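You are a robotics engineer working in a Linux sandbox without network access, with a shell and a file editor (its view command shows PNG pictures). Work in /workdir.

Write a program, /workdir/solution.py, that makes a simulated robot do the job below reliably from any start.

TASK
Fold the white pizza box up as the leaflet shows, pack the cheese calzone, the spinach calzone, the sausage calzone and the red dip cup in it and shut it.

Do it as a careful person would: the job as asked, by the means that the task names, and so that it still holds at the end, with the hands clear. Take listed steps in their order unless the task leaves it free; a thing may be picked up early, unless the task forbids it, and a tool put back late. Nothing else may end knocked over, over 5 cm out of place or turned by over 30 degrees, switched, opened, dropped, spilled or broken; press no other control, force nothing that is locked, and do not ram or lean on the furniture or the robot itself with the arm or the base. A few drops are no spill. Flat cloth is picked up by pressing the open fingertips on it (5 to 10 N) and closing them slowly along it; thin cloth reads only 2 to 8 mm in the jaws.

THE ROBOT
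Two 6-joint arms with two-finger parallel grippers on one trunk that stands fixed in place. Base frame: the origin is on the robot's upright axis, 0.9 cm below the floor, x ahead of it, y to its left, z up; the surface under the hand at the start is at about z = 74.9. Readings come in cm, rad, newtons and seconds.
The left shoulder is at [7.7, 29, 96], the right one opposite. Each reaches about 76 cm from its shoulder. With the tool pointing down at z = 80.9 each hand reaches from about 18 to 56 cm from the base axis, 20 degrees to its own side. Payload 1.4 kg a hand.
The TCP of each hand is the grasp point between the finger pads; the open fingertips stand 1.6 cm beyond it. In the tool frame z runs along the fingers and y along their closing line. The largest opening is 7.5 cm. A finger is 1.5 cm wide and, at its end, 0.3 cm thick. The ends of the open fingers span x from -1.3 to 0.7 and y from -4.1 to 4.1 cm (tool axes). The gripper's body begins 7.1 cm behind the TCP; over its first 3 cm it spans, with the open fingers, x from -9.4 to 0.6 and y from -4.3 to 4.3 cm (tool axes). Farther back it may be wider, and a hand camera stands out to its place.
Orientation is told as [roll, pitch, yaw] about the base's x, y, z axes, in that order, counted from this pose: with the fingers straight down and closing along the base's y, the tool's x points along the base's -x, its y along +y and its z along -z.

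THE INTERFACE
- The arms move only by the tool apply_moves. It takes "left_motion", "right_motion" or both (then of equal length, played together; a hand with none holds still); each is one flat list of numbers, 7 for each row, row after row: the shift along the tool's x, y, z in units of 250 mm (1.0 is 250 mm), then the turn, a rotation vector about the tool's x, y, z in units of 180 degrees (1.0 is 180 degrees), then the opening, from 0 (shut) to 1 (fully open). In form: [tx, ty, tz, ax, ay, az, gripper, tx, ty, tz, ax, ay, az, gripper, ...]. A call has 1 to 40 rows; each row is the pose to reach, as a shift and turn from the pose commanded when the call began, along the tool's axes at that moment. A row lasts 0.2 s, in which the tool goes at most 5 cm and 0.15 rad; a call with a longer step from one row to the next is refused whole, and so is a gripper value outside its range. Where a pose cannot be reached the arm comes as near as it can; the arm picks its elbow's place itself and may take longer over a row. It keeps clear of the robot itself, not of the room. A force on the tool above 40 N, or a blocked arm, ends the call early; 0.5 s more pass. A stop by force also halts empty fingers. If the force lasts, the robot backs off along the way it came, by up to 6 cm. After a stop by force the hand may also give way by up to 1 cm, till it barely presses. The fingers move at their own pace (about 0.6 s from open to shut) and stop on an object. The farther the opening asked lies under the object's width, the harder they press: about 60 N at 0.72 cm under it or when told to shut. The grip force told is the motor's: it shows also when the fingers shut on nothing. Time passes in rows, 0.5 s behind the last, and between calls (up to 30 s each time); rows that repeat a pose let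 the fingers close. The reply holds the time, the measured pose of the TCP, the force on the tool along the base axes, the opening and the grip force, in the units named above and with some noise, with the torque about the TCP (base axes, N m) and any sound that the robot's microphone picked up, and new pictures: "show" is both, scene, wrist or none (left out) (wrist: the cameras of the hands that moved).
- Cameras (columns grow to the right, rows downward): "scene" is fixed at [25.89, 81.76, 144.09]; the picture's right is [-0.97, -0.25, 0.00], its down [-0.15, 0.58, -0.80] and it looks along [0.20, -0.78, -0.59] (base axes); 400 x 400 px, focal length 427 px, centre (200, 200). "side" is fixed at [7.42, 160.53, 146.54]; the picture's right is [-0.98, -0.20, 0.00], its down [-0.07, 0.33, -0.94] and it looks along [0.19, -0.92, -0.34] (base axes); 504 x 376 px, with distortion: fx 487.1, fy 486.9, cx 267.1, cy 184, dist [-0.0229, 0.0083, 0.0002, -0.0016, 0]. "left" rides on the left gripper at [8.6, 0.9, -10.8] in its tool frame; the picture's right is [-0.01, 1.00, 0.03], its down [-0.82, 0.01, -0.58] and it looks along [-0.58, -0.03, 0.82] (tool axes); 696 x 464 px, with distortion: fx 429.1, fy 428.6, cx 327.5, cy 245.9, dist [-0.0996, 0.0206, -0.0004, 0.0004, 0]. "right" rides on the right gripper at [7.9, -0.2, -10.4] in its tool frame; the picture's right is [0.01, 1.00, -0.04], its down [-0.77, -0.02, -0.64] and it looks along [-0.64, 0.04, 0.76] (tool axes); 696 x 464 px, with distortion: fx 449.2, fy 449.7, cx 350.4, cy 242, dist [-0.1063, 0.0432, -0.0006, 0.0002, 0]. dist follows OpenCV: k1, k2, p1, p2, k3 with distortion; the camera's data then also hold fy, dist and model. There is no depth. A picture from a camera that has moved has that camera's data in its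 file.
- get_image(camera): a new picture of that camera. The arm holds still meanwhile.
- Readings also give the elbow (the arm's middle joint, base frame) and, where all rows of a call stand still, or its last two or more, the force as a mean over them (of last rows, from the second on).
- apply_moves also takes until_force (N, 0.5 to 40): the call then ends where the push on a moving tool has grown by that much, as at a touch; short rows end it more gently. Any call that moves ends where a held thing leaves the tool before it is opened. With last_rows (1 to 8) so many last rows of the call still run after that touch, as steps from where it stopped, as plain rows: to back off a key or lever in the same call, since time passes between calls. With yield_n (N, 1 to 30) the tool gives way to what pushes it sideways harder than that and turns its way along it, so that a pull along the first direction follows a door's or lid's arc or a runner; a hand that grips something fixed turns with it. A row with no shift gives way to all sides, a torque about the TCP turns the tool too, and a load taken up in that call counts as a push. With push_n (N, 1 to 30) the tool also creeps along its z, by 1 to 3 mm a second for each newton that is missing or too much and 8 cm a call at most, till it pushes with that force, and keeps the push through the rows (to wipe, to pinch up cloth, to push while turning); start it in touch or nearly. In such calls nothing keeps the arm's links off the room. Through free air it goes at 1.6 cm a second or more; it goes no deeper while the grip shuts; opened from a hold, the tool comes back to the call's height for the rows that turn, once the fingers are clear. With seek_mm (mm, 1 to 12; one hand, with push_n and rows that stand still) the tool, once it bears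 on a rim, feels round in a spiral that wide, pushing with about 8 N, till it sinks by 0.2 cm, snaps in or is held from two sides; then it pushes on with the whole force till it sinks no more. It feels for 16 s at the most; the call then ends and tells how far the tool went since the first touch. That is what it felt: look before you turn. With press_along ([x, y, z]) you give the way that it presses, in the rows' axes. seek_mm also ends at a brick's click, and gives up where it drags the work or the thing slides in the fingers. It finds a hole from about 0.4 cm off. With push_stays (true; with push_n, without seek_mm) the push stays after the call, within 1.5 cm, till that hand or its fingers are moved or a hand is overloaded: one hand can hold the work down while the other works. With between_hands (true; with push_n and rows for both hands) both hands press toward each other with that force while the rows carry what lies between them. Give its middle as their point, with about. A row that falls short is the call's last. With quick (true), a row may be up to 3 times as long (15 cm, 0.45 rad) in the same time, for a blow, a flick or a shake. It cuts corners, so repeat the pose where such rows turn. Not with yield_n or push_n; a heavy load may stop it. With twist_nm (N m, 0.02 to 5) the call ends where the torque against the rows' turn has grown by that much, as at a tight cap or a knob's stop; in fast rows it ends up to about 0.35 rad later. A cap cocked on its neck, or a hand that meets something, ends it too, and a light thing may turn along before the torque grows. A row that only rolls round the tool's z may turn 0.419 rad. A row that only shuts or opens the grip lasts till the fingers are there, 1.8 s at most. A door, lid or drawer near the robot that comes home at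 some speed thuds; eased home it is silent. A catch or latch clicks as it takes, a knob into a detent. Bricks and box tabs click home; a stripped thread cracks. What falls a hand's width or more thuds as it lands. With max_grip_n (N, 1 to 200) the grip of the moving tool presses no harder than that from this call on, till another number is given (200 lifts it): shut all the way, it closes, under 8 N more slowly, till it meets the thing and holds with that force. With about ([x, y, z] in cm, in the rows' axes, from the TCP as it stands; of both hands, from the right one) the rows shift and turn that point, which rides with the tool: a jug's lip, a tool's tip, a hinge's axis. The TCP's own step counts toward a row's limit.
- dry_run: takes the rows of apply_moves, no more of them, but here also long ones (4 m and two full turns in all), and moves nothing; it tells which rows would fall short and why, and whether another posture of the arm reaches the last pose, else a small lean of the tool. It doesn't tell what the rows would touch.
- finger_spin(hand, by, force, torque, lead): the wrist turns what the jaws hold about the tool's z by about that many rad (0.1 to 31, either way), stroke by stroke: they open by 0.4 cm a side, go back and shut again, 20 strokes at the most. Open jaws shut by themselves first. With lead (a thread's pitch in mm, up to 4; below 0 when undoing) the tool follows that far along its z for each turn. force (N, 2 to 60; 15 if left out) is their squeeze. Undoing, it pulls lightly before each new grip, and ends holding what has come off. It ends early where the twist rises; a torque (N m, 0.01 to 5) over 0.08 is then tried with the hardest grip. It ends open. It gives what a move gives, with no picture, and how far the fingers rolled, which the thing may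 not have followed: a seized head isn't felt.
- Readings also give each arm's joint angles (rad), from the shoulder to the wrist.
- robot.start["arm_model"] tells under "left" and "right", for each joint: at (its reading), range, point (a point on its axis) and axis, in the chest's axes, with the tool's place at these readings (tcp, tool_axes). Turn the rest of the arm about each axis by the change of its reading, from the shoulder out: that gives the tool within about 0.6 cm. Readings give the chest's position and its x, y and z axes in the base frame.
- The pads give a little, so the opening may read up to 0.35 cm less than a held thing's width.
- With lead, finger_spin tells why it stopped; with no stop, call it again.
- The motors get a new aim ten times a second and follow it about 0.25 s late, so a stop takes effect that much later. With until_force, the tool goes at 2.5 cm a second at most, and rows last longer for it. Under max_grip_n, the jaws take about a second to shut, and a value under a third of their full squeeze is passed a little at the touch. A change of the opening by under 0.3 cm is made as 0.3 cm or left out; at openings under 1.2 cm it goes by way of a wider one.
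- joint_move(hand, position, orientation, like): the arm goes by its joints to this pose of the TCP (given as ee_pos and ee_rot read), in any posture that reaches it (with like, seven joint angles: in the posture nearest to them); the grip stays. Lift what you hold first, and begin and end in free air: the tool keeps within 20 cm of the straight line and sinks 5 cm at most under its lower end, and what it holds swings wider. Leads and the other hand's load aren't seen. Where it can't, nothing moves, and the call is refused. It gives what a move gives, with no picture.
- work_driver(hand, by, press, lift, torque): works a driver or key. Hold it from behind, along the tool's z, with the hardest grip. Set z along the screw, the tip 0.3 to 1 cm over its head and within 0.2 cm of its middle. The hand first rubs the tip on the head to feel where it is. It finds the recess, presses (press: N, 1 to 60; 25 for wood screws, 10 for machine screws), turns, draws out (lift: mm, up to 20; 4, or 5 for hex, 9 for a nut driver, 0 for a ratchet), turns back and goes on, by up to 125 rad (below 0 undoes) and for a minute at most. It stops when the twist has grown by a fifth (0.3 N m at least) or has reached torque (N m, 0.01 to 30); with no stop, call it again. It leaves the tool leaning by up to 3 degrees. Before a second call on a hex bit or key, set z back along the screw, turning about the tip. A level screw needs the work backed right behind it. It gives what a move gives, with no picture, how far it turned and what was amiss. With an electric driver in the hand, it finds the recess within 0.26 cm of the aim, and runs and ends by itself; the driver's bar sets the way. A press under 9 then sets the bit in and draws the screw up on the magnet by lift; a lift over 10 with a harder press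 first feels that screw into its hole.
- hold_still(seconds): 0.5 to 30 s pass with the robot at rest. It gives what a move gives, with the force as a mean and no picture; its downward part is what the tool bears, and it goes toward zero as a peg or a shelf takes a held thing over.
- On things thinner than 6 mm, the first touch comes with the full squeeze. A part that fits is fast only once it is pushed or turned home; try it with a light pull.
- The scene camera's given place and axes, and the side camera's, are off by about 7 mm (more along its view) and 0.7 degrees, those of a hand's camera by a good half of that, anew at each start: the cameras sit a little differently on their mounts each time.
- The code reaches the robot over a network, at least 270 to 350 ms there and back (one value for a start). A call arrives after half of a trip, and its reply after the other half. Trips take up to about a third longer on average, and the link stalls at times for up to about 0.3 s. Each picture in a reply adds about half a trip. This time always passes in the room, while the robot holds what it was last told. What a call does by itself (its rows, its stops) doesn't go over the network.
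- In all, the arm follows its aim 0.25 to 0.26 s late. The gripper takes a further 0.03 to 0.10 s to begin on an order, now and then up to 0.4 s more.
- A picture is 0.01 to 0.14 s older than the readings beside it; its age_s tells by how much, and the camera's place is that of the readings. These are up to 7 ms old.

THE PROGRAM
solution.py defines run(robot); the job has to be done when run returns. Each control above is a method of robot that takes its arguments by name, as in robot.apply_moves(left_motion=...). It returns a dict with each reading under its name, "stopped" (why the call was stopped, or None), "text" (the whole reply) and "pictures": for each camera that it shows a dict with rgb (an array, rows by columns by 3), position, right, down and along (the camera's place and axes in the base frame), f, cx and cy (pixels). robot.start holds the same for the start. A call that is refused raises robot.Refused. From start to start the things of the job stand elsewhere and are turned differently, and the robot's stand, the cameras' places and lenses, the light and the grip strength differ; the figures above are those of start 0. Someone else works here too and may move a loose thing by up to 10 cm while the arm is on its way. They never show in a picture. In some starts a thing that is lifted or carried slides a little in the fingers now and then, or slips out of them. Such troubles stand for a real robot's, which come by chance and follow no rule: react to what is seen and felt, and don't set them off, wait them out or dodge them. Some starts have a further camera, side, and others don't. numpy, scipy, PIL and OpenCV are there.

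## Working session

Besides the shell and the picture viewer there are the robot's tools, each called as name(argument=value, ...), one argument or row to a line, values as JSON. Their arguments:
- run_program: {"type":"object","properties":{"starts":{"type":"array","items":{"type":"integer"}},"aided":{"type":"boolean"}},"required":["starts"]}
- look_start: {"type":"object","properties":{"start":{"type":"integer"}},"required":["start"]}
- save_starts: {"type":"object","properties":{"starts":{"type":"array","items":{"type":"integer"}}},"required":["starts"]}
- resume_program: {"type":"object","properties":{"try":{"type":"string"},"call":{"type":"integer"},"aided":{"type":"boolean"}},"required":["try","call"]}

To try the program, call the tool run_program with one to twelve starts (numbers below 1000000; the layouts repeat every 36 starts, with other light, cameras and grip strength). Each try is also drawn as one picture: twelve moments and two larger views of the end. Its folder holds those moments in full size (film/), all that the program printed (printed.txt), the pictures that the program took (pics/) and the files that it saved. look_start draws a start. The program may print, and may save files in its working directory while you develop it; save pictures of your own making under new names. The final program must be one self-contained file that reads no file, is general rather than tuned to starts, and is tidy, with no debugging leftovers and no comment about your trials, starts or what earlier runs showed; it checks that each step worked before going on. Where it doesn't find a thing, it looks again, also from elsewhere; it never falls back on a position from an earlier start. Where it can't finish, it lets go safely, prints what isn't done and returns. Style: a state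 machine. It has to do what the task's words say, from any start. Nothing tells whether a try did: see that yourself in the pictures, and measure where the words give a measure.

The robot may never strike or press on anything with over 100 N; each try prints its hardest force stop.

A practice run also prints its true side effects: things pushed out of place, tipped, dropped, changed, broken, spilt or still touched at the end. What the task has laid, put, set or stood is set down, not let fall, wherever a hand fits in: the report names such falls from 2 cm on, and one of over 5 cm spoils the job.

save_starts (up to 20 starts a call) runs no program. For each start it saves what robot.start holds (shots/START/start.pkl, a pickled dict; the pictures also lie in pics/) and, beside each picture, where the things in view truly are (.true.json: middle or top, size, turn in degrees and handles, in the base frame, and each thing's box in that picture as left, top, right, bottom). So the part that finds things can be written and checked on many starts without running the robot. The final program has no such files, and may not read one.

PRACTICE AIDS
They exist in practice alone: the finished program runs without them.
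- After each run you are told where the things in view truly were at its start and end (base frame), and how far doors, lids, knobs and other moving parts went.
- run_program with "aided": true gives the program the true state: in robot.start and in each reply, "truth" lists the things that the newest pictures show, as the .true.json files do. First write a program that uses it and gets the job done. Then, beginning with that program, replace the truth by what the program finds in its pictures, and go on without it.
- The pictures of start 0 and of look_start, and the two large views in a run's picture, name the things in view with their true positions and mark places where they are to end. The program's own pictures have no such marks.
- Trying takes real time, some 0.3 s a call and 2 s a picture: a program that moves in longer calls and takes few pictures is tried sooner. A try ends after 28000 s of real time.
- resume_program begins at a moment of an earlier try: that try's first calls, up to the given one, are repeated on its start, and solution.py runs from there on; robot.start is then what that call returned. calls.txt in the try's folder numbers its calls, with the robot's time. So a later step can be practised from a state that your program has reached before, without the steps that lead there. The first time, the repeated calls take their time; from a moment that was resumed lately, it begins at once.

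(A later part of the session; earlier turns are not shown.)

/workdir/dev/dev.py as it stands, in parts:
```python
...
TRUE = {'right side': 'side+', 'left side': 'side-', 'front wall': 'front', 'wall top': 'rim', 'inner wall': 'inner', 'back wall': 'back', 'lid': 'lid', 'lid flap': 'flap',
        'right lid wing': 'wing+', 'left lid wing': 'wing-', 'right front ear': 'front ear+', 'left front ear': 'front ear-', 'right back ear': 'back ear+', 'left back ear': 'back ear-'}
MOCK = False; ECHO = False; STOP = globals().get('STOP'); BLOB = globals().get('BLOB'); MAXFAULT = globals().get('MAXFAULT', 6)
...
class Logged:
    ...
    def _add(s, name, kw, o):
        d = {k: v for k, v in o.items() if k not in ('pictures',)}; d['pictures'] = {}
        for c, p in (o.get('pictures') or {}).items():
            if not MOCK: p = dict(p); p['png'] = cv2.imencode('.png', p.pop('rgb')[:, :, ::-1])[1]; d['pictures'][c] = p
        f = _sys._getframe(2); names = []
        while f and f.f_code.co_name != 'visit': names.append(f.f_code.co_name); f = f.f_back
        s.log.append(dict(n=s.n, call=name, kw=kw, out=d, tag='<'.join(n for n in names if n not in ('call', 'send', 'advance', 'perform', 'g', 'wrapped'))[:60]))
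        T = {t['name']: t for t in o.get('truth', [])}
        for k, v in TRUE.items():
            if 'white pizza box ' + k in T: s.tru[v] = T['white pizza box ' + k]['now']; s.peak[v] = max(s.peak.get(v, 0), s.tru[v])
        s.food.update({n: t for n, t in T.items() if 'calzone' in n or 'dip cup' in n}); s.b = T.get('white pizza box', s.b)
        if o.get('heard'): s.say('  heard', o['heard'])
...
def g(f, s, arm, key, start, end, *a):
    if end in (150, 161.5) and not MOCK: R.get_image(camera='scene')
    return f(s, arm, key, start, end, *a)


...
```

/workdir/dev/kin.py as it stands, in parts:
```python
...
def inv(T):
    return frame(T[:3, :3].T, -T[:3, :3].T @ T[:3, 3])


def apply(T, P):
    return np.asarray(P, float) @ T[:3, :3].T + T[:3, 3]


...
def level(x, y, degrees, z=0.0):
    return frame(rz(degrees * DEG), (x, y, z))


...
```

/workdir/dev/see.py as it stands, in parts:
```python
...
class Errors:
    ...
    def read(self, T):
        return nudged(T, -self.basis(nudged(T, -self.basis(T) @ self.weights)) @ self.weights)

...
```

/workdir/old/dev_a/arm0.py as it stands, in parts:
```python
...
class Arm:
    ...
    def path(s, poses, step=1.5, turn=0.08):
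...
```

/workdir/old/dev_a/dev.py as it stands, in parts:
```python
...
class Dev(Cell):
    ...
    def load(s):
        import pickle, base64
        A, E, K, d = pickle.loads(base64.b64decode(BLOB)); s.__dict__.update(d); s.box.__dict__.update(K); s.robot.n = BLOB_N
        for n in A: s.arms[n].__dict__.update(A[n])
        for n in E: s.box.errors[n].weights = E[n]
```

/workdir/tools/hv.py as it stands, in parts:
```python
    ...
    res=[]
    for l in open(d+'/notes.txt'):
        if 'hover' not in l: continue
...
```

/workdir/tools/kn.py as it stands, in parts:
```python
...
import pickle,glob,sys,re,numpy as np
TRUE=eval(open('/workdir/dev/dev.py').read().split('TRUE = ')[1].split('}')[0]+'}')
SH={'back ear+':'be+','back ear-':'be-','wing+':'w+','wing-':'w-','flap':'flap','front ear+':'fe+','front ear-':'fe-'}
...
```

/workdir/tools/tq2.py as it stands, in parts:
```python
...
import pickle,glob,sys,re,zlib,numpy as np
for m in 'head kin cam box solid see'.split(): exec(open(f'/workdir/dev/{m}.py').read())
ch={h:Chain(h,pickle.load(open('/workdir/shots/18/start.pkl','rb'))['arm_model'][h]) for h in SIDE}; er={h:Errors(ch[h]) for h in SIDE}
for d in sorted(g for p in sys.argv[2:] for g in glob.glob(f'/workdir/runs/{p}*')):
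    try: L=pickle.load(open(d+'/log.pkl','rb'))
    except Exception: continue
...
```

```bash
cd /workdir && cat > tools/ej.py <<'E'
"""ears and back wall in the first lid swing"""
import pickle,glob,sys,numpy as np,re,os
for m in 'head kin cam box solid see'.split(): exec(open(f'/workdir/dev/{m}.py').read())
TRUE=eval(open('/workdir/dev/dev.py').read().split('TRUE = ')[1].split('}')[0]+'}')
for pat in sys.argv[1:]:
  for d in sorted(glob.glob(f'/workdir/runs/{pat}*')):
    if not os.path.exists(d+'/notes.txt') or not os.path.exists(d+'/log.pkl'): continue
    m=re.search(r'\[(\d+)\] (\d+) ShutLid lid (\S+ \S+).* back=(\S+) lid=(\S+)',open(d+'/notes.txt').read())
    if not m: continue
    b_,a_=int(m[1]),int(m[2]); L=pickle.load(open(d+'/log.pkl','rb')); tru={}; b=None; out=[]
    for e in L:
        o=e['out']
        for t in o.get('truth',[]):
            n=t['name'].replace('white pizza box ','')
            if n=='white pizza box': b=level(*t['centre'][:2],t['yaw'],t['centre'][2])
            else: tru[TRUE.get(n,n.split()[0])]=t
        if e['n']==a_:
            out.append('s %.0f %.0f be %.0f %.0f back %.0f'%tuple(tru[k]['now'] for k in ('side+','side-','back ear+','back ear-','back')))
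            if 'red' in tru: out.append('cup %.1f,%.1f'%tuple(apply(inv(b),tru['red']['centre'])[:2]))
        if a_<e['n']<b_ and e['call']=='get_image':
            out.append('-> be %.0f %.0f back %.0f lid %.0f'%tuple(tru[k]['now'] for k in ('back ear+','back ear-','back','lid'))); break
    print(d[-12:],m[3],*out,'end',m[4],m[5])
E
export OMP_NUM_THREADS=1; timeout 550 python3 tools/ej.py 08 09
```

```text
/082_start12 r(30,-1,0,11.5) l(0,1) s 89 89 be 91 87 back 6 cup 5.0,5.2 end 6(3) -4(0)
/082_start15 r(20,-1,-4,13) l(-10,1) s 89 89 be 87 85 back 6 cup -4.3,-5.6 end 32(32) 2(2)
/082_start22 r(30,-1,0,11.5) l(-10,1) s 89 89 be 87 94 back 6 cup -4.9,-5.0 end 30(30) -2(-2)
/084_start15 r(20,-1,-4,13) l(-10,1) end 88(87) 94(92)
s/085_start0 r(30,-1,0,11.5) l(-20,1) s 89 89 be 85 89 back 6 cup -5.3,5.3 end 88(86) 94(95)
s/085_start1 r(20,-1,0,10) l(-10,1) s 89 89 be 92 88 back 6 cup -5.5,4.6 end 52(56) 50(45)
s/085_start3 r(30,-1,0,11.5) l(-10,1) s 89 89 be 91 92 back 6 cup -5.2,4.7 end 88(87) 94(95)
/085_start31 r(0,-1,0,11.5) l(-10,1) s 89 89 be 87 93 back 8 cup -4.5,-4.5 end 62(62) 25(27)
/085_start35 r(0,-1,-4,11.5) l(-10,1) s 89 90 be 91 92 back 6 cup 5.1,5.5 end 88(86) 94(95)
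s/085_start6 r(30,-1,0,11.5) l(-10,1) s 89 89 be 87 91 back 6 cup -5.0,5.5 end 38(38) 18(18)
s/085_start8 r(30,-1,0,11.5) l(0,1) s 89 89 be 89 92 back 6 cup 5.0,6.4 end 34(34) 16(16)
s/088_start1 r(0,-1,0,11.5) l(0,1) s 89 89 be 88 89 back 8 cup 5.2,5.6 end 84(82) 65(67)
/088_start13 r(30,-1,0,11.5) l(0,1) s 89 89 be 90 91 back 6 cup 5.2,5.6 end 88(86) 93(95)
s/088_start2 r(30,-1,0,11.5) l(-10,1) s 89 89 be 95 90 back 6 cup -4.9,5.4 end 84(83) 67(67)
/088_start21 r(20,-1,0,11.5) l(0,1) s 89 89 be 88 91 back 5 cup 5.3,5.8 end 84(86) 65(62)
/088_start27 l(-30,1,0,10) r(10,-1) s 89 89 be 91 91 back 6 cup -5.2,-5.0 end 84(81) 65(71)
/088_start31 r(30,-1,0,10) l(-20,1) s 89 89 be 87 89 back 5 cup -4.8,-5.0 end 87(85) 89(91)
s/088_start6 r(20,-1,-4,13) l(-10,1) s 89 89 be 87 89 back 6 cup -5.1,4.8 end 84(83) 65(65)
s/088_start8 r(30,-1,0,11.5) l(-10,1) s 89 89 be 92 83 back 5 cup 5.1,6.3 end 84(84) 66(65)
s/088_start9 r(30,-1,0,11.5) l(-10,1) s 89 89 be 90 85 back 6 cup -5.6,-5.0 end 52(52) 50(48)
089_start364 r(30,-1,-4,13) l(-20,1) s 89 89 be 90 88 back 6 cup -4.8,5.4 -> be 90 90 back 89 lid 9 end 90(88) 92(93)
089_start367 r(30,-1,0,11.5) l(-10,1) s 89 89 be 87 94 back 5 cup -5.2,-5.1 -> be 87 94 back 90 lid 10 end 88(88) 92(92)
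089_start369 r(20,-1,-4,13) l(-10,1) s 89 89 be 88 90 back 5 cup -4.8,-4.4 -> be 88 90 back 90 lid 10 end 88(87) 94(95)
089_start370 r(30,-1,0,11.5) l(-10,1) s 89 89 be 88 88 back 6 cup -4.7,-4.6 -> be 88 90 back 90 lid 10 end 89(85) 93(96)
089_start372 r(30,-1,0,11.5) l(-10,1) s 89 89 be 89 88 back 6 cup 5.2,5.3 -> be 89 88 back 90 lid 9 end 88(86) 94(96)
089_start374 r(30,-1,0,11.5) l(-20,1) s 89 89 be 89 90 back 5 cup 5.5,5.7 -> be 89 90 back 90 lid 9 end 88(86) 94(94)
089_start379 r(10,-1,0,11.5) l(-10,1) s 89 89 be 87 90 back 6 cup 5.1,5.5 -> be 87 90 back 90 lid 10 end 84(87) 64(66)
089_start388 r(30,-1,0,11.5) l(-20,1) s 89 89 be 87 89 back 5 cup -4.9,5.5 -> be 87 89 back 90 lid 10 end 88(85) 94(93)
089_start393 r(30,-1,0,11.5) l(-10,1) s 89 89 be 86 85 back 5 cup 5.1,6.1 -> be 86 85 back 90 lid 12 end 88(85) 94(96)
090_start360 r(30,-1,0,11.5) l(-10,1) s 89 89 be 87 89 back 6 cup -5.0,-5.1 -> be 87 89 back 90 lid 9 end 88(86) 94(95)
090_start373 r(20,-1,0,11.5) l(0,1) s 89 89 be 91 90 back 7 cup 5.5,6.2 -> be 91 90 back 7 lid -4 end 88(85) 91(92)
090_start377 r(30,-1,0,11.5) l(-10,1) s 89 89 be 90 86 back 6 cup -5.2,5.9 -> be 90 89 back 88 lid 12 end 88(85) 93(93)
090_start378 r(0,-1,-4,11.5) l(-10,1) s 89 89 be 90 86 back 6 cup 5.2,6.0 -> be 90 86 back 90 lid 10 end 88(85) 93(96)
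090_start380 r(30,-1,0,11.5) l(-10,1) s 89 89 be 91 89 back 6 cup -4.8,6.9 -> be 91 90 back 90 lid 9 end 88(85) 94(96)
090_start382 r(30,-1,0,10) l(-10,1) s 89 89 be 88 91 back 6 cup -5.1,5.7 -> be 88 90 back 90 lid 9 end 88(83) 92(96)
090_start383 r(30,-1,0,10) l(-10,1) s 89 89 be 85 95 back 6 cup -5.4,5.6 -> be 85 95 back 88 lid 9 end 50(46) 44(9)
090_start384 r(30,-1,0,10) l(-10,1) s 89 89 be 90 90 back 6 cup -5.1,-5.7 -> be 90 90 back 89 lid 9 end 88(86) 94(95)
090_start385 r(30,-1,0,11.5) l(-10,1) s 89 89 be 86 70 back -0 cup -5.4,5.9 -> be 86 108 back 0 lid 87 end 17(41) 78(39)
090_start386 r(30,-1,0,11.5) l(-10,1) s 89 89 be 88 88 back 6 cup -4.9,5.2 -> be 88 88 back 90 lid 9 end 88(87) 94(95)Traceback (most recent call last):
  File "/workdir/tools/ej.py", line 18, in <module>
    out.append('s %.0f %.0f be %.0f %.0f back %.0f'%tuple(tru[k]['now'] for k in ('side+','side-','back ear+','back ear-','back')))
                                                    ~~~~~^^^^^^^^^^^^^^^^^^^^^^^^^^^^^^^^^^^^^^^^^^^^^^^^^^^^^^^^^^^^^^^^^^^^^^^^^
  File "/workdir/tools/ej.py", line 18, in <genexpr>
    out.append('s %.0f %.0f be %.0f %.0f back %.0f'%tuple(tru[k]['now'] for k in ('side+','side-','back ear+','back ear-','back')))
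                                                          ~~~^^^
KeyError: 'back ear-'
```

```bash
cd /workdir && sed -i "s/tru={}; b=None; out=\[\]/tru=collections.defaultdict(lambda:{'now':-99}); b=None; out=[]/" tools/ej.py && export OMP_NUM_THREADS=1; timeout 550 python3 tools/ej.py 092 093 098 | cut -c1-140; python3 tools/lg.py 098_start438 594 619 back lid 'back ear+' 'back ear-' red
```

```text
092_start361 r(20,-1,0,11.5) l(-20,1) s 89 89 be 90 91 back 6 cup -5.3,6.0 -> be 90 91 back 90 lid 11 end 88(87) 94(94)
092_start376 r(0,-1,0,11.5) l(-10,1) s 89 89 be 91 91 back 6 cup 5.2,6.6 -> be 91 91 back 90 lid 12 end 88(87) 94(94)
092_start381 r(0,-1,0,11.5) l(-10,1) s 89 89 be 87 90 back 8 cup -4.9,5.2 -> be 87 90 back 90 lid 11 end 88(87) 94(94)
092_start387 l(0,1,0,11.5) r(10,-1) s 89 89 be 89 85 back 8 cup -5.5,6.3 -> be 89 90 back 90 lid 10 end 88(87) 91(92)
092_start389 r(30,-1,-4,13) l(-10,1) s 89 89 be 88 90 back 6 cup -5.1,-5.7 -> be 90 90 back 90 lid 10 end 90(90) 91(74)
092_start391 r(30,-1,-4,13) l(-20,1) s 89 89 be 89 90 back 6 cup -5.2,-5.7 -> be 90 90 back 89 lid 9 end 88(87) 94(94)
092_start392 r(30,-1,0,11.5) l(-20,1) s 89 89 be 88 93 back 6 cup -5.3,6.1 -> be 90 93 back 90 lid 10 end 88(86) 94(94)
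092_start394 r(30,-1,0,11.5) l(-10,1) s 89 89 be 89 88 back 6 cup 5.1,6.1 -> be 89 88 back 90 lid 10 end 90(90) 91(74)
092_start395 r(10,-1,0,11.5) l(-10,1) s 89 89 be 89 92 back 6 cup -5.6,-6.0 -> be 89 92 back 90 lid 10 end 88(86) 89(90)
093_start398 r(20,-1,0,10) l(-10,1) s 89 89 be 86 87 back 5 cup -5.2,5.7 -> be 86 87 back 89 lid 8 end 88(87) 94(94)
093_start399 r(30,-1,0,11.5) l(0,1) s 89 89 be 89 88 back 5 cup -5.3,-4.7 -> be 89 88 back 90 lid 10 end 88(87) 94(95)
093_start400 r(0,-1,0,11.5) l(-10,1) s 89 89 be 90 89 back 6 cup -4.8,-4.8 -> be 90 89 back 90 lid 12 end 88(87) 91(92)
093_start401 r(30,-1,0,11.5) l(-10,1) s 89 89 be 90 88 back 6 cup 5.3,5.8 -> be 90 88 back 90 lid 10 end 88(86) 94(94)
093_start403 r(30,-1,0,11.5) l(-10,1) s 89 89 be 85 87 back 6 cup -4.8,5.5 -> be 85 87 back 90 lid 9 end 88(86) 94(95)
093_start405 r(30,-1,0,11.5) l(-10,1) s 89 89 be 88 86 back 6 cup 5.3,5.6 -> be 88 86 back 90 lid 11 end 83(84) 61(60)
093_start406 r(30,-1,0,11.5) l(-10,1) s 89 89 be 90 86 back 6 cup -5.2,-4.8 -> be 90 86 back 90 lid 10 end 88(87) 94(95)
093_start407 r(0,-1,0,13) l(-30,1) s 89 89 be 93 86 back 8 cup -5.4,6.0 -> be 93 90 back 90 lid 10 end 88(86) 91(92)
093_start408 r(0,-1,0,11.5) l(-10,1) s 89 89 be 91 86 back 8 cup 5.1,5.8 -> be 91 86 back 90 lid 11 end 83(94) 61(47)
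093_start415 r(10,-1,0,11.5) l(0,1) s 89 89 be 95 90 back 6 cup 5.3,-5.3 -> be 95 90 back 3 lid -4 end 4(0) -4(0)
093_start424 r(10,-1,0,11.5) l(-10,1) s 89 89 be 89 90 back 8 cup 5.7,5.9 -> be 89 90 back 90 lid 11 end 83(87) 61(55)
093_start429 r(30,-1,0,11.5) l(0,1) s 89 89 be 89 86 back 6 cup -5.2,-5.3 -> be 89 86 back 90 lid 10 end 90(90) 92(74)
098_start424 r(20,-1,0,10) l(0,1) s 89 89 be 90 89 back 6 cup 5.7,6.7 -> be 90 89 back 90 lid 9 end 88(88) 92(93)
098_start432 r(20,-1,-4,11.5) l(-10,1) s 89 89 be 89 89 back 6 cup -5.3,6.1 -> be 90 90 back 88 lid 9 end 88(90) 94(8)
098_start433 r(10,-1,-4,11.5) l(-10,1) s 89 89 be 88 90 back 6 cup 5.9,6.6 -> be 90 90 back 89 lid 9 end 90(88) 92(93)
098_start434 r(30,-1,0,10) l(-20,1) s 89 89 be 89 88 back 6 cup -6.0,7.1 -> be 89 90 back 89 lid 9 end 88(88) 94(94)
098_start435 r(0,-1,-4,11.5) l(-10,1) s 89 89 be 84 89 back 6 cup -5.3,-4.7 -> be 90 89 back 90 lid 11 end 90(89) 92(92)
098_start436 r(0,-1,0,10) l(-10,1) s 89 89 be 89 88 back 6 cup -4.5,-4.6 -> be 89 88 back 90 lid 10 end 90(88) 92(93)
098_start437 r(20,-1,-4,11.5) l(-10,1) s 89 89 be 86 91 back 6 cup 5.8,7.0 -> be 90 91 back 90 lid 10 end 90(88) 92(93)
098_start438 r(30,-1,0,10) l(-10,1) s 89 89 be 88 85 back 5 cup 5.5,7.1 -> be 89 89 back 5 lid 79 end 13(18) 35(29)
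098_start439 r(20,-1,-4,11.5) l(-10,1) s 89 89 be 89 87 back 6 cup 5.6,-5.0 -> be 90 87 back 89 lid 10 end 90(90) 92(92)
098_start440 r(20,-1,0,10) l(-10,1) s 89 89 be 88 86 back 6 cup 5.4,7.0 -> be 88 86 back 90 lid 9 end 90(89) 92(92)
098_start441 r(30,-1,0,10) l(0,1) s 89 89 be 88 89 back 6 cup 5.2,6.3 -> be 88 89 back 89 lid 9 end 90(89) 92(92)
098_start442 r(20,-1,0,10) l(0,1) s 89 89 be 86 87 back 6 cup 5.3,-4.8 -> be 90 87 back 90 lid 9 end 90(94) 92(88)
594 r go<view -1.2,37.5,18.1 F 6,0,-1 w0.0 g46 box -0.1,-0.0 -0  5 -4 88 85 5.5,7.1,1.4/74/0 
595 r go<park 12.8,60.1,22.3 F -4,2,2 w7.49 g0 box 0.0,0.0 -0  5 -4 88 85 5.5,7.1,1.4/74/0 
596 l go<approach -0.7,0.6,7.1 F 4,-1,1 w0.0 g30 box 0.0,0.0 -0  5 -4 88 85 5.5,7.1,1.4/74/0 
597 l line<hold -0.9,0.7,3.7 F -0,-1,2 w0.0 g30 box 0.0,0.0 -0  5 -4 88 85 5.5,7.1,1.4/74/0 
598 l line<press -0.8,0.7,0.3 F -0,-2,5 w0.0 g30 box 0.0,0.0 -0  5 -4 88 85 5.5,7.1,1.4/74/0 
599 l bear<press -0.7,0.6,0.0 F -3,-1,19 w0.0 g30 box 0.0,0.0 -0  5 -4 88 85 5.5,7.1,1.4/74/0 
600 r go<approach -0.0,41.2,7.2 F -1,2,2 w0.0 g43 box 0.0,0.0 -0  5 -4 88 85 5.5,7.1,1.4/74/0 
601 r line<get_under -0.4,41.2,2.4 F -0,1,2 w0.0 g43 box 0.0,0.0 -0  5 -4 88 85 5.5,7.1,1.4/74/0 
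602 r settle<get_under -0.4,41.1,2.2 F -0,0,2 w0.0 g43 box 0.0,0.0 -0  5 -4 88 85 5.5,7.1,1.4/74/0 
603 r line<touch_down -0.1,40.9,-0.2 F 5,3,6 w0.0 g44 box 0.0,0.0 -0  5 -4 88 85 5.5,7.1,1.4/74/0 
604 r bear<touch_down -0.2,41.1,-0.2 F 2,-0,6 w0.0 g44 box 0.0,0.0 -0  5 -4 88 85 5.5,7.1,1.4/74/0 
605 r line<nudge -0.3,41.1,0.8 F -1,-0,-4 w0.0 g43 box 0.0,0.0 -0  5 -4 88 85 5.5,7.1,1.4/74/0 
606 r line<get_under -0.7,36.7,0.7 F -0,1,0 w0.0 g43 box 0.0,0.0 -0  5 -4 88 85 5.5,7.1,1.4/74/0 
607 r line<follow -0.6,8.9,16.6 F 4,4,-0 w0.0 g44 box -0.1,-1.1 4  5 79 88 89 5.4,7.3,1.4/79/0 
608 l line<rise 0.3,-2.6,8.7 F -2,1,-1 w0.0 g30 box -0.1,-1.1 4  5 79 88 89 5.4,7.3,1.4/79/0 
609 l go<work -0.8,-14.9,7.2 F 0,-0,2 w0.0 g30 box -0.1,-1.1 4  5 79 89 89 5.4,7.3,1.4/79/0 
610 l line<work -0.8,-11.8,3.9 F -4,-6,-2 w0.0 g30 box -0.2,-0.7 4  5 79 89 89 5.5,7.1,1.4/78/0 
612 r line<follow -6.2,6.7,14.0 F 2,15,12 w0.0 g43 box -2.6,-2.1 13  38 77 89 89 6.1,4.8,1.4/92/0 
613 r line<follow -0.1,25.9,14.3 F 1,-0,3 w0.0 g43 box 0.3,-0.8 -2  38 40 89 89 6.6,4.3,1.4/79/0 
614 r line<give_way -0.6,30.7,22.8 F 0,-0,-3 w0.0 g43 box 0.3,-0.7 -2  38 35 89 89 6.6,4.3,1.4/79/0 
615 l line<rise -1.4,-11.8,11.3 F 0,-0,-2 w0.0 g30 box 0.4,-0.7 -2  38 35 89 89 6.6,4.3,1.4/79/0 
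616 r go<park 13.0,60.1,22.3 F -1,-0,-2 w7.49 g0 box 0.4,-0.7 -2  13 35 89 85 6.6,4.3,1.4/79/0 
617 l go<view 13.8,-5.2,28.4 F -2,-2,0 w0.0 g30 box 0.4,-0.7 -2  13 35 89 85 6.6,4.3,1.4/79/0 
618 l go<park 16.3,-27.9,21.6 F 3,3,-3 w7.46 g0 box 0.4,-0.7 -2  13 35 89 85 6.6,4.3,1.4/79/0 
619 r go<view 14.3,7.5,27.8 F -2,-5,2 w0.0 g46 box 0.4,-0.7 -2  13 35 89 85 6.6,4.3,1.4/79/0 
```

```bash
cd /workdir && tail -12 runs/098_start432/notes.txt | cut -c1-220; ./ln 098 'FAULT|MISREAD' 160 | grep -v '^==' | head -40; cat dev/plan.py | sed -n 1,235p
```

```text
[590] READY [43.4 15.7 75.2] 177 ([43.3, 15.0, 75.1], 177.0) inland 28.9 ca[46. 20.] ca[38. 18.] ca[40. 10.] cu[49.  9.]
[606] 590 LiftLid lid r(1,26,1,-20,0) l(-30,1) v0.59 ^7 back=6(4) lid=-4(0) flap=71(67) w+=90(91) w-=88(90) be+=89(88) be-=89(87) | 43.4 15.3 177 e-0.1,-0.4,-0
[660]   MISREAD lid=94(8) flap=86(67)
[660] 606 ShutLid lid r(20,-1,-4,11.5) l(-10,1) v0.79 ^94 back=88(90) lid=94(8) flap=86(67) w+=90(93) w-=88(92) be+=90(88) be-=90(88) | 43.9 13.8 176 e-0.2,0.1,0
[662]   disagrees right -14
[663]   disagrees scene 28
[663]   disagrees right -10
[691]   MISREAD flap=87(67) be-=90(112)
[691] 660 ShutLid lid r(30,-1,0,10) l(0,1) v0.77 ^94 back=88(89) lid=93(92) flap=87(67) w+=90(92) w-=88(92) be+=90(88) be-=90(112) | 44.4 13.3 176 e-0.0,0.1,-0
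[695]   MISREAD back=88(97) lid=93(83) flap=87(67) be-=90(112)
[696] CHECK [44.2 12.7 75.2] 176 ([44.4, 13.4, 75.1], 176.0) inland 30.5 ca[46. 19.] ca[38. 17.] ca[40.  8.] cu[49.  8.] back=88(97) lid=93(83) flap=87(67) be-=90(112)
[696] END CHECK faults 0 cpu 198
[660]   MISREAD flap=87(72) be-=89(101)
[664]   MISREAD back=88(99) lid=92(80) flap=87(73) be+=90(-52) be-=89(101)
[660]   MISREAD lid=94(8) flap=86(67)
[691]   MISREAD flap=87(67) be-=90(112)
[695]   MISREAD back=88(97) lid=93(83) flap=87(67) be-=90(112)
[291]   MISREAD be+=89(79)
[602]   MISREAD flap=88(66) be+=90(102) be-=90(100)
[606]   MISREAD flap=88(71) be+=90(102) be-=90(100)
[512] FAULT PACK left arm: stopped in row 6 (left hand): the held thing left the tool; the commanded pose is now the measured o
[697]   MISREAD flap=86(72)
[701]   MISREAD flap=86(73) be+=90(98)
[639]   MISREAD flap=88(69) be-=89(99)
[643]   MISREAD flap=88(69) be-=90(99)
[31]   MISREAD flap=0(107)
[38]   MISREAD flap=0(94)
[51]   MISREAD flap=0(94)
[78]   MISREAD flap=0(94)
[87]   MISREAD flap=0(102)
[101]   MISREAD flap=0(102)
[130]   MISREAD flap=0(103)
[145]   MISREAD flap=0(103)
[160]   MISREAD flap=0(103)
[183]   MISREAD flap=0(97)
[680]   MISREAD flap=88(69) be+=90(101) be-=88(100)
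[684]   MISREAD flap=88(68) be+=90(105) be-=90(100)
[497] FAULT PACK left arm: stopped in row 17 (left hand): the held thing left the tool; the commanded pose is now the measured 
[545] FAULT PACK a calzone is out of reach
[644]   MISREAD flap=88(63) be-=91(112)
[648]   MISREAD flap=88(63) be+=90(14) be-=90(112)
[61]   MISREAD be+=-10(0)
[127]   MISREAD be+=-10(0)
[140]   MISREAD be+=-10(0)
[169]   MISREAD be+=-10(0)
[183]   MISREAD be+=-10(0)
[202]   MISREAD be+=-10(0)
[224]   MISREAD be+=-10(0)
[244]   MISREAD be+=-10(0)
[677]   MISREAD back=25(41) lid=72(52) flap=55(65)
[706]   MISREAD back=25(90) flap=55(65)
[706] FAULT SHUT the box does not look as it should
Choice = collections.namedtuple("Choice", "score arm key poses spheres blockers")
Plan = collections.namedtuple("Plan", "score work help")
NO_PLAN = Plan(-9.0, None, None)
# Where the weight of the blank acts, in the box frame.
WEIGHT = np.array([0.0, 8.5, 0.0])


def stances(tilts, step):
    """Orientations of the hand, by (tilt, direction of the tilt, turn about the fingers)."""
    return {(t, a, s): rot(rz(a * DEG) @ Y * t * DEG) @ rz(s * DEG) @ DOWN
            for t in tilts for a in range(0, 360, step if t else 360) for s in range(0, 360, step)}


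STANCES = stances((0, 15, 30, 42), 45)


def middle(name):
    """Where the middle of a panel's free edge lies along its crease."""
    outline = PANELS[name][3]
    y = apply(inv(crease(name)), np.c_[outline, np.zeros(len(outline))])[:, 1]
    return (y.min() + y.max()) / 2 + (1.5 * np.sign(y.sum()) if "wing" in name else 0)


def upright(fore, flip):
    """Tool orientation in a crease's frame: closing across the crease, leaning along it."""
    return aim((0, 0, 0), (0, np.tan(fore * DEG), -1), (0, flip, 0))[:3, :3]


def corner(R, y=0.0):
    """The lower corner of a fingertip, in the tool frame."""
    return np.array([0.6 if R[2, 0] < 0 else -0.6, y, 1.55])


def placed(R, place, y=0.0):
    return frame(R, place - R @ corner(R, y))


def leaning(fore, flip, roll, place, finger=0.0):
    """Pose, in a crease's frame, with the fingertip that stands so far outward at a place; and that fingertip."""
    U = upright(fore, flip)
    R, y = bent(roll)[:3, :3] @ U, np.sign(U[0, 1]) * finger
    return placed(R, np.asarray(place, float), y), corner(R, y)


class Ways:
    """The ways in which a hand can do something: for each key a cost and the poses passed, at these openings."""

    def __init__(self, keys, cost, poses, widths, touching=(), margin=1.0):
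        self.keys = list(keys)
        self.cost = np.array([cost(*key) for key in self.keys], float)
        self.poses = np.array([poses(*key) for key in self.keys])
        self.widths, self.touching, self.margin = np.array(widths, float), touching, margin
        self.marks = []

    def resting(self, point, cost):
        """Adds a cost that depends on how far inside the table's edges a point of each way lies."""
        self.marks.append((np.array([point(*key) for key in self.keys]), cost))
        return self

    def rank(self, cell, arm, B, tried=()):
        """The choices that this arm has with the box at B, the best first. What was tried before counts less."""
        # A box that has yet to be moved there may stop a little short.
        cost = self.cost + sum(more(cell.inland(apply(B, points)) - 1.2 * (B is not cell.B)) for points, more in self.marks)
        for name, key in tried:
            cost = cost + 0.25 * (name == arm.name) * np.mean(np.array(self.keys) == np.array(key), 1) ** 2
        P = B @ self.poses
        Q = arm.chain.ik(P)[0]
        room = arm.chain.ik(arm.err.roughly_read(P, Q))[1].min(1)
        smooth = np.abs(np.diff(Q, axis=1)).max((1, 2), initial=0) < 2
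        ease = np.minimum(room / 0.35, 1)
        fit = np.nonzero(smooth & (room > 0.06) & (ease - cost > -0.4))[0]
        if not len(fit):
            return []
        S = arm_spheres(arm.chain, Q[fit], self.widths)
        own, bulk, sparse, S = own_gap(arm.chain, S), S[:, :, BULK], S[:, :, SPARSE], S.reshape(len(fit), -1, 4)
        blocks = Blocks(cell.fixed() + [b for n, b in box_blocks(B, cell.ang).items()
                                        if n not in self.touching and b[0][2, 2] < 0.999])
        free = np.min([own, (blocks.gap(bulk) - self.margin) / 2, (lowest(bulk) - cell.table - 0.6) / 1.2], (0, 2))
        low = S[..., 2] - S[..., 3] < cell.table + 4
        hit = np.zeros((len(fit), len(cell.food)), bool)
        for k, food in enumerate(cell.food):
            hit[np.nonzero(low)[0][gap_between(S[low][:, None], food.spheres(cell.table)) < self.margin], k] = True
        score = np.minimum(ease[fit], free) - cost[fit] - 2 * hit @ [food.toll for food in cell.food]
        return [Choice(score[k], arm, self.keys[fit[k]], self.poses[fit[k]], sparse[k],
                       list(itertools.compress(cell.food, hit[k]))) for k in np.argsort(-score) if free[k] > 0]

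    def best(self, cell, *arms):
        choices = [choice for arm in arms for choice in self.rank(cell, arm, cell.B)[:1]]
        return max(choices, key=lambda choice: choice.score, default=None)


@functools.cache
def holds(*ys):
    """The ways to hold the blank down with shut fingers."""
    return Ways([(x, y, *stance) for x in (-6, 0, 6) for y in ys for stance in STANCES],
                lambda x, y, tilt, *_: 0.004 * tilt,
                lambda x, y, *stance: [placed(STANCES[stance], np.array([x, y, z])) for z in (CARD / 2, 6)],
                0).resting(lambda x, y, *_: (x, y, 0), lambda inland: 9 * (inland < 2))


def view(cell, arm, point, distance, width=0.0, slant=np.zeros(3)):
    """A picture of a point from about this far above, slanting either way along a direction as far as the arm can."""
    mount = cell.mounts[arm.name]
    sight = unit(mount[:3, :3] @ (0, -0.22 if width else -0.28, 1))

    def cost(*stance):
        return 0.6 * min(np.linalg.norm(STANCES[stance] @ sight + unit(Z + s * slant)) for s in (1, -1))

    def poses(*stance):
        R = STANCES[stance]
        return [inv(cell.B) @ frame(R, point - R @ (mount[:3, 3] + distance * sight))]

    choice = Ways(STANCES, cost, poses, width, margin=2).best(cell, arm)
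    if not choice:
        return []
    cell.park(arm.other)
    arm.go(cell.B @ choice.poses[0], width, show="wrist")
    return cell.fresh


def overview(cell, point, distance, slant=np.zeros(3)):
    """Pictures of a point of the box by both hands in turn."""
    return [shot for arm in cell.arms.values()
            for shot in view(cell, arm, apply(cell.B, point), distance, slant=cell.B[:3, :3] @ slant)]


def press(arm, T, force):
    """Lowers the fingertips to the pose T and presses them down."""
    arm.line([above(T, 1), T, above(T, -0.4)], step=1.2)
    arm.bear(-force * Z)


class Step:
    """A piece of work on the box, by one hand (ways) and perhaps with the help of the other (helps)."""

    ways = helps = swept = None
    STATION = (40.5, 15, 177)

    def __init__(self, cell, name):
        self.cell, self.name, self.C, self.changes = cell, name, crease(name, cell.ang), [name]
        self.tried = cell.tried[type(self).__name__, name]

    @property
    def H(self):
        """The frame of the crease, in the base frame."""
        return self.cell.B @ self.C

    def mismatch(self, key, places):
        """The cost of the helping hand being at these places while the other works in this way."""
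        return 0.0

    def plan(self, B, least=-1.0):
        """The best plan with the box at B, if its score is over the least."""
        best = NO_PLAN
        for arm in self.cell.arms.values():
            works = [w for w in self.ways.rank(self.cell, arm, B, self.tried)[:60] if w.score > max(least, best.score)]
            if works and not self.helps:
                best = Plan(works[0].score, works[0], None)
            helps = [h for h in self.helps.rank(self.cell, arm.other, B) if not h.blockers] if works and self.helps else []
            if not helps:
                continue
            scores = np.array([h.score for h in helps])
            places, spheres = np.array([h.poses[0, :3, 3] for h in helps]), np.array([h.spheres[0] for h in helps])
            if self.swept:
                scores -= 9 * (self.swept.gap(moved(inv(B), spheres)) < 1.5)
            for work in works:
                both = np.minimum(scores, work.score) - self.mismatch(work.key, places)
                fit = np.nonzero(both > max(least, best.score + 0.02))[0]
                if len(fit):
                    gap = gap_between(spheres[fit], work.spheres.reshape(-1, 4))
                    both = np.where(gap > 4, np.minimum(both[fit], (gap - 4) / 4), -9)
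                    k = (both + 0.001 * np.minimum(gap, 20)).argmax()
                    best = max(best, Plan(both[k], work, helps[fit[k]]), key=lambda plan: plan.score)
        return best

    def perform(self, plan):
        cell, arm = self.cell, plan.work.arm
        self.tried.append((arm.name, plan.work.key))
        cell.park(arm if plan.help else arm.other)
        if plan.help:
            self.hold(plan.help)
        self.work(arm, plan.work.key, plan)
        if plan.help:
            arm.other.rise(7)
        cell.box.loosen(0.6, 1.5)
        self.review(arm)

    def review(self, arm):
        """Finds out from two pictures how far the work has got."""
        cell = self.cell
        T, low, high = box_blocks(cell.B, cell.ang)[self.name]
        point = apply(T, (low + high) / 2)
        point += 3 * unit(cell.B[:3, 3] - point)
        shots = [shot for slant in (0, 1) for shot in view(cell, arm, point, 36, slant=slant * self.H[:3, 0])
                 or view(cell, arm.other, point, 36, slant=slant * self.H[:3, 0])]
        cell.inspect(shots, self.changes)
        cell.watch(shots)

    def hold(self, choice):
        """The helping hand presses the blank down."""
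        self.approach(choice.arm, choice.poses[1], 0)
        press(choice.arm, self.cell.B @ choice.poses[0], 20)
        self.cell.box.loosen(0.3, 0.5)

    def approach(self, arm, pose, width):
        """Goes to a pose over the box and checks there that it has not moved."""
        arm.go(self.cell.B @ pose, width, show="wrist")
        self.cell.confirm_box()


def handles(cell):
    return [n for n in ("side+", "side-") if cell.ang[n] > 55]


class Move(Step):
    """Grips a raised panel and slides the box by it toward a place. A panel that is bent too far is set back by that."""

    # The angle at which each panel is gripped, and the largest at which it may stay.
    ANGLES = {"side": (87, 91.5), "wing": (93, 101), "flap": (72, 77)}

    def __init__(self, cell, name, target):
        super().__init__(cell, name)
        self.target = target
        self.way = way = inv(cell.B) @ target
        C = self.C @ bent(self.ANGLES[name.rstrip("+-")][0] - 90) @ shift(0, middle(name), 0)

        def poses(tilt, flip, u, share):
            grip = C @ leaning(tilt * flip, flip, 0, (0, u, 2.5))[0]
            return [above(between(np.eye(4), way, t * share), z) @ grip for t, z in ((0, 6), (0, 0), (0.5, 0), (1, 0), (1, 6))]

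        self.ways = Ways(itertools.product(range(-40, 21, 10), (1, -1), (0, -3, 3), (1, 0.5)),
                         lambda tilt, flip, u, share: 0.005 * abs(tilt) + 0.02 * abs(u) + 1.2 * (1 - share),
                         poses, 4.5, PANELS)

    def work(self, arm, key, plan):
```

```bash
cd /workdir && cat tools/cs.py | head -50; cat tools/ci.py | head -30; sed -n '/^class Belief/,/^def search_box/p' dev/see.py
```

```text
"""test cases for the measuring: ALL, cell_of(case) -> (cell, shots)"""
import pickle,glob,sys,types,time
for m in 'head kin cam box solid see things arm cell'.split(): exec(open(f'/workdir/dev/{m}.py').read())
def short(n): return n.replace('front ear','fe').replace('back ear','be').replace('side','s').replace('wing','w')
ALL=[]
for f in sorted(glob.glob('/workdir/cases/'+globals().get('GLOB','*')+'.pkl')):
    am,C=pickle.load(open(f,'rb'))
    for c in C: c['am']=am; c['id']=c['run'].replace('_start','.')[1:]+':'+str(c['n'])
    ALL+=C
def cell_of(case):
    c=Cell.__new__(Cell); E={'scene':Errors(),**{h:Errors(Chain(h,case['am'][h])) for h in SIDE}}
    for n in E: E[n].weights=case['weights'][n].copy()
    c.box=Belief(E); c.box.__dict__.update(copy.deepcopy(case['box'])); S=[]; c.edges=case['edges']
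    c.food=[Food.__new__(Food) for _ in case['food']]
    for f,v in zip(c.food,case['food']): f.__dict__.update(v)
    for d in case['shots']:
        s=Shot.__new__(Shot); s.__dict__.update(copy.deepcopy(d)); s.rgb=cv2.imdecode(d['png'],1)[:,:,::-1].copy(); s.hidden=cv2.imdecode(d['hidden'],0).astype(np.float32)
        s.grey=cv2.cvtColor(s.rgb,cv2.COLOR_RGB2GRAY).astype(np.float32); s.light=np.log(cv2.GaussianBlur(s.grey,(0,0),0.7)+40); s.warmth=np.log(cv2.GaussianBlur(s.rgb+np.float32(30),(0,0),0.7))@np.float32([1,0,-1]); S.append(s)
    c.fresh=S; return c,S
def find(i,k=0): return [c for c in ALL if c['id']==i][k]
def draw(shot,fit):
    im=shot.rgb[:,:,::-1].copy()
    if fit:
      for uv,p in zip(fit['seen'].uv,fit['picks']):
        for q in uv[::2]: cv2.circle(im,tuple(int(round(v)) for v in q),1,(0,200,0) if p else (0,0,255),-1)
    return im
def sheet(ims,cols,name='/workdir/tmp/a.png',w=696,h=464,scale=1):
    ims=[cv2.copyMakeBorder(i,0,h-i.shape[0],0,w-i.shape[1],0) for i in ims]; ims+=[ims[0]*0]*(-len(ims)%cols)
    cv2.imwrite(name,cv2.resize(np.vstack([np.hstack(ims[k:k+cols]) for k in range(0,len(ims),cols)]),None,fx=scale,fy=scale,interpolation=cv2.INTER_AREA))
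def zoom(im,shot,B):
    if shot.camera!='scene': return im
    u,v=shot.project(apply(B,(0,3,0))); M=np.array([[2.6,0,348-2.6*u],[0,2.6,232-2.6*v]]); return cv2.warpAffine(im,M,(696,464),flags=cv2.INTER_CUBIC)
"""test cases for the measuring: ALL, cell_of(case) -> (cell, shots)"""
import pickle,glob,sys,types,time
for m in 'head kin cam box solid see things arm cell'.split(): exec(open(f'/workdir/dev/{m}.py').read())
def short(n): return n.replace('front ear','fe').replace('back ear','be').replace('side','s').replace('wing','w')
ALL=[]
for f in sorted(glob.glob('/workdir/runs/'+GLOB+'*/cases.pkl')):
    am,C=pickle.load(open(f,'rb'))
    for c in C: c['am']=am; c['id']=f.split('/')[-2].replace('_start','.')[1:]+':'+str(c['n'])
    ALL+=C
def cell_of(case):
    c=Cell.__new__(Cell); E={'scene':Errors(),**{h:Errors(Chain(h,case['am'][h])) for h in SIDE}}
    for n in E: E[n].weights=case['weights'][n].copy()
    c.box=Belief(E); c.box.__dict__.update(copy.deepcopy(case['box'])); S=[]; c.edges=case['edges']; c.leaflet=case['leaflet']
    c.food=[Food.__new__(Food) for _ in case['food']]
    for f,v in zip(c.food,case['food']): f.__dict__.update(v)
    for d in case['shots']:
        s=Shot.__new__(Shot); s.__dict__.update(copy.deepcopy(d)); s.rgb=cv2.imdecode(d['png'],1)[:,:,::-1].copy(); s.hidden=cv2.imdecode(d['hidden'],0).astype(np.float32)
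        s.grey=cv2.cvtColor(s.rgb,cv2.COLOR_RGB2GRAY).astype(np.float32); s.light=np.log(cv2.GaussianBlur(s.grey,(0,0),0.7)+40); s.warmth=np.log(cv2.GaussianBlur(s.rgb+np.float32(30),(0,0),0.7))@np.float32([1,0,-1]); S.append(s)
    c.fresh=S; return c,S
def find(i,k=0): return [c for c in ALL if c['id']==i][k]
def draw(shot,fit):
    im=shot.rgb[:,:,::-1].copy()
    if fit:
      for uv,p in zip(fit['seen'].uv,fit['picks']):
        for q in uv[::2]: cv2.circle(im,tuple(int(round(v)) for v in q),1,(0,200,0) if p else (0,0,255),-1)
    return im
def sheet(ims,cols,name='/workdir/tmp/a.png',w=696,h=464,scale=1):
    ims=[cv2.copyMakeBorder(i,0,h-i.shape[0],0,w-i.shape[1],0) for i in ims]; ims+=[ims[0]*0]*(-len(ims)%cols)
    cv2.imwrite(name,cv2.resize(np.vstack([np.hstack(ims[k:k+cols]) for k in range(0,len(ims),cols)]),None,fx=scale,fy=scale,interpolation=cv2.INTER_AREA))
def zoom(im,shot,B):
class Belief:
    """The box's place and crease angles, and the errors of the arms and the scene camera (a Kalman filter)."""

    SLACK = np.diag([0.07] * 3 + [0.003] * 3) ** 2

    def __init__(self, errors):
        self.errors = errors
        ends = np.cumsum([4] + [len(e.weights) for e in errors.values()])
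        self.part = {n: slice(a, b) for n, a, b in zip(errors, ends, ends[1:])}
        self.P = np.eye(ends[-1])
        self.B = shift(41, 7, 74.3)
        self.angles, self.doubt = dict.fromkeys(NAMES, 0.0), dict.fromkeys(NAMES, 0.0)

    @property
    def latched(self):
        return self.angles["rim"] == LATCHED["rim"]

    def assume(self, guess=()):
        """Takes the crease angles as roughly known, but for those of flat panels and of a latched front."""
        self.angles.update(guess)
        self.doubt = {n: 0.0 if a == 0 or self.latched and n in LATCHED else 4.5 for n, a in self.angles.items()}

    def loosen(self, cm, degrees):
        self.P[[0, 1, 3], [0, 1, 3]] += np.square([cm, cm, degrees * DEG])

    def link(self, camera, read):
        """How the state moves the camera's carrier against the box."""
        H = np.zeros((6, len(self.P)))
        H[:3, :3], H[:, 3] = -np.eye(3), -np.r_[cross(Z, read[:3, 3] - self.B[:3, 3]), Z]
        H[:, self.part[camera]] = self.errors[camera].basis(read)
        return H, H @ self.P @ H.T + self.SLACK * (0.01 if camera == "scene" else 1)

    def fit(self, shot):
        S = self.link(shot.camera, shot.read)[1]
        return fit_box(shot, self.B, self.place(shot), self.angles, self.doubt, S)

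    def place(self, shot):
        """Gives the picture its true pose, as far as that is known, and returns that of its carrier."""
        carrier = self.errors[shot.camera].true(shot.read)
        shot.T = carrier @ shot.mount
        return carrier

    def study(self, shot):
        """Learns from a picture if it agrees. Gives its evidence and verdict: 1 agrees, -1 doesn't, 0 shows nothing."""
        fit = self.fit(shot)
        if not fit:
            return 0.0, 0
        verdict = -1 if fit["share"] <= 0.6 else int(fit["evidence"] > 12)
        if verdict > 0:
            self.learn(shot, fit)
        return fit["evidence"], verdict

    def learn(self, shot, fit):
        H, S = self.link(shot.camera, shot.read)
        K = np.linalg.solve(S, H @ self.P).T
        self.correct(K @ fit["move"], K @ (S - fit["cov"]) @ K.T)
        self.angles.update(fit["angles"])
        self.doubt.update({n: max(d, 1.5) for n, d in fit["doubt"].items()})
        self.place(shot)

    def correct(self, change, gain):
        self.P -= (gain + gain.T) / 2
        self.B = frame(rz(change[3]) @ self.B[:3, :3], self.B[:3, 3] + change[:3])
        for name, e in self.errors.items():
            e.weights = e.weights + change[self.part[name]]


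def search_box(shot, B, angles, span, turn):
```

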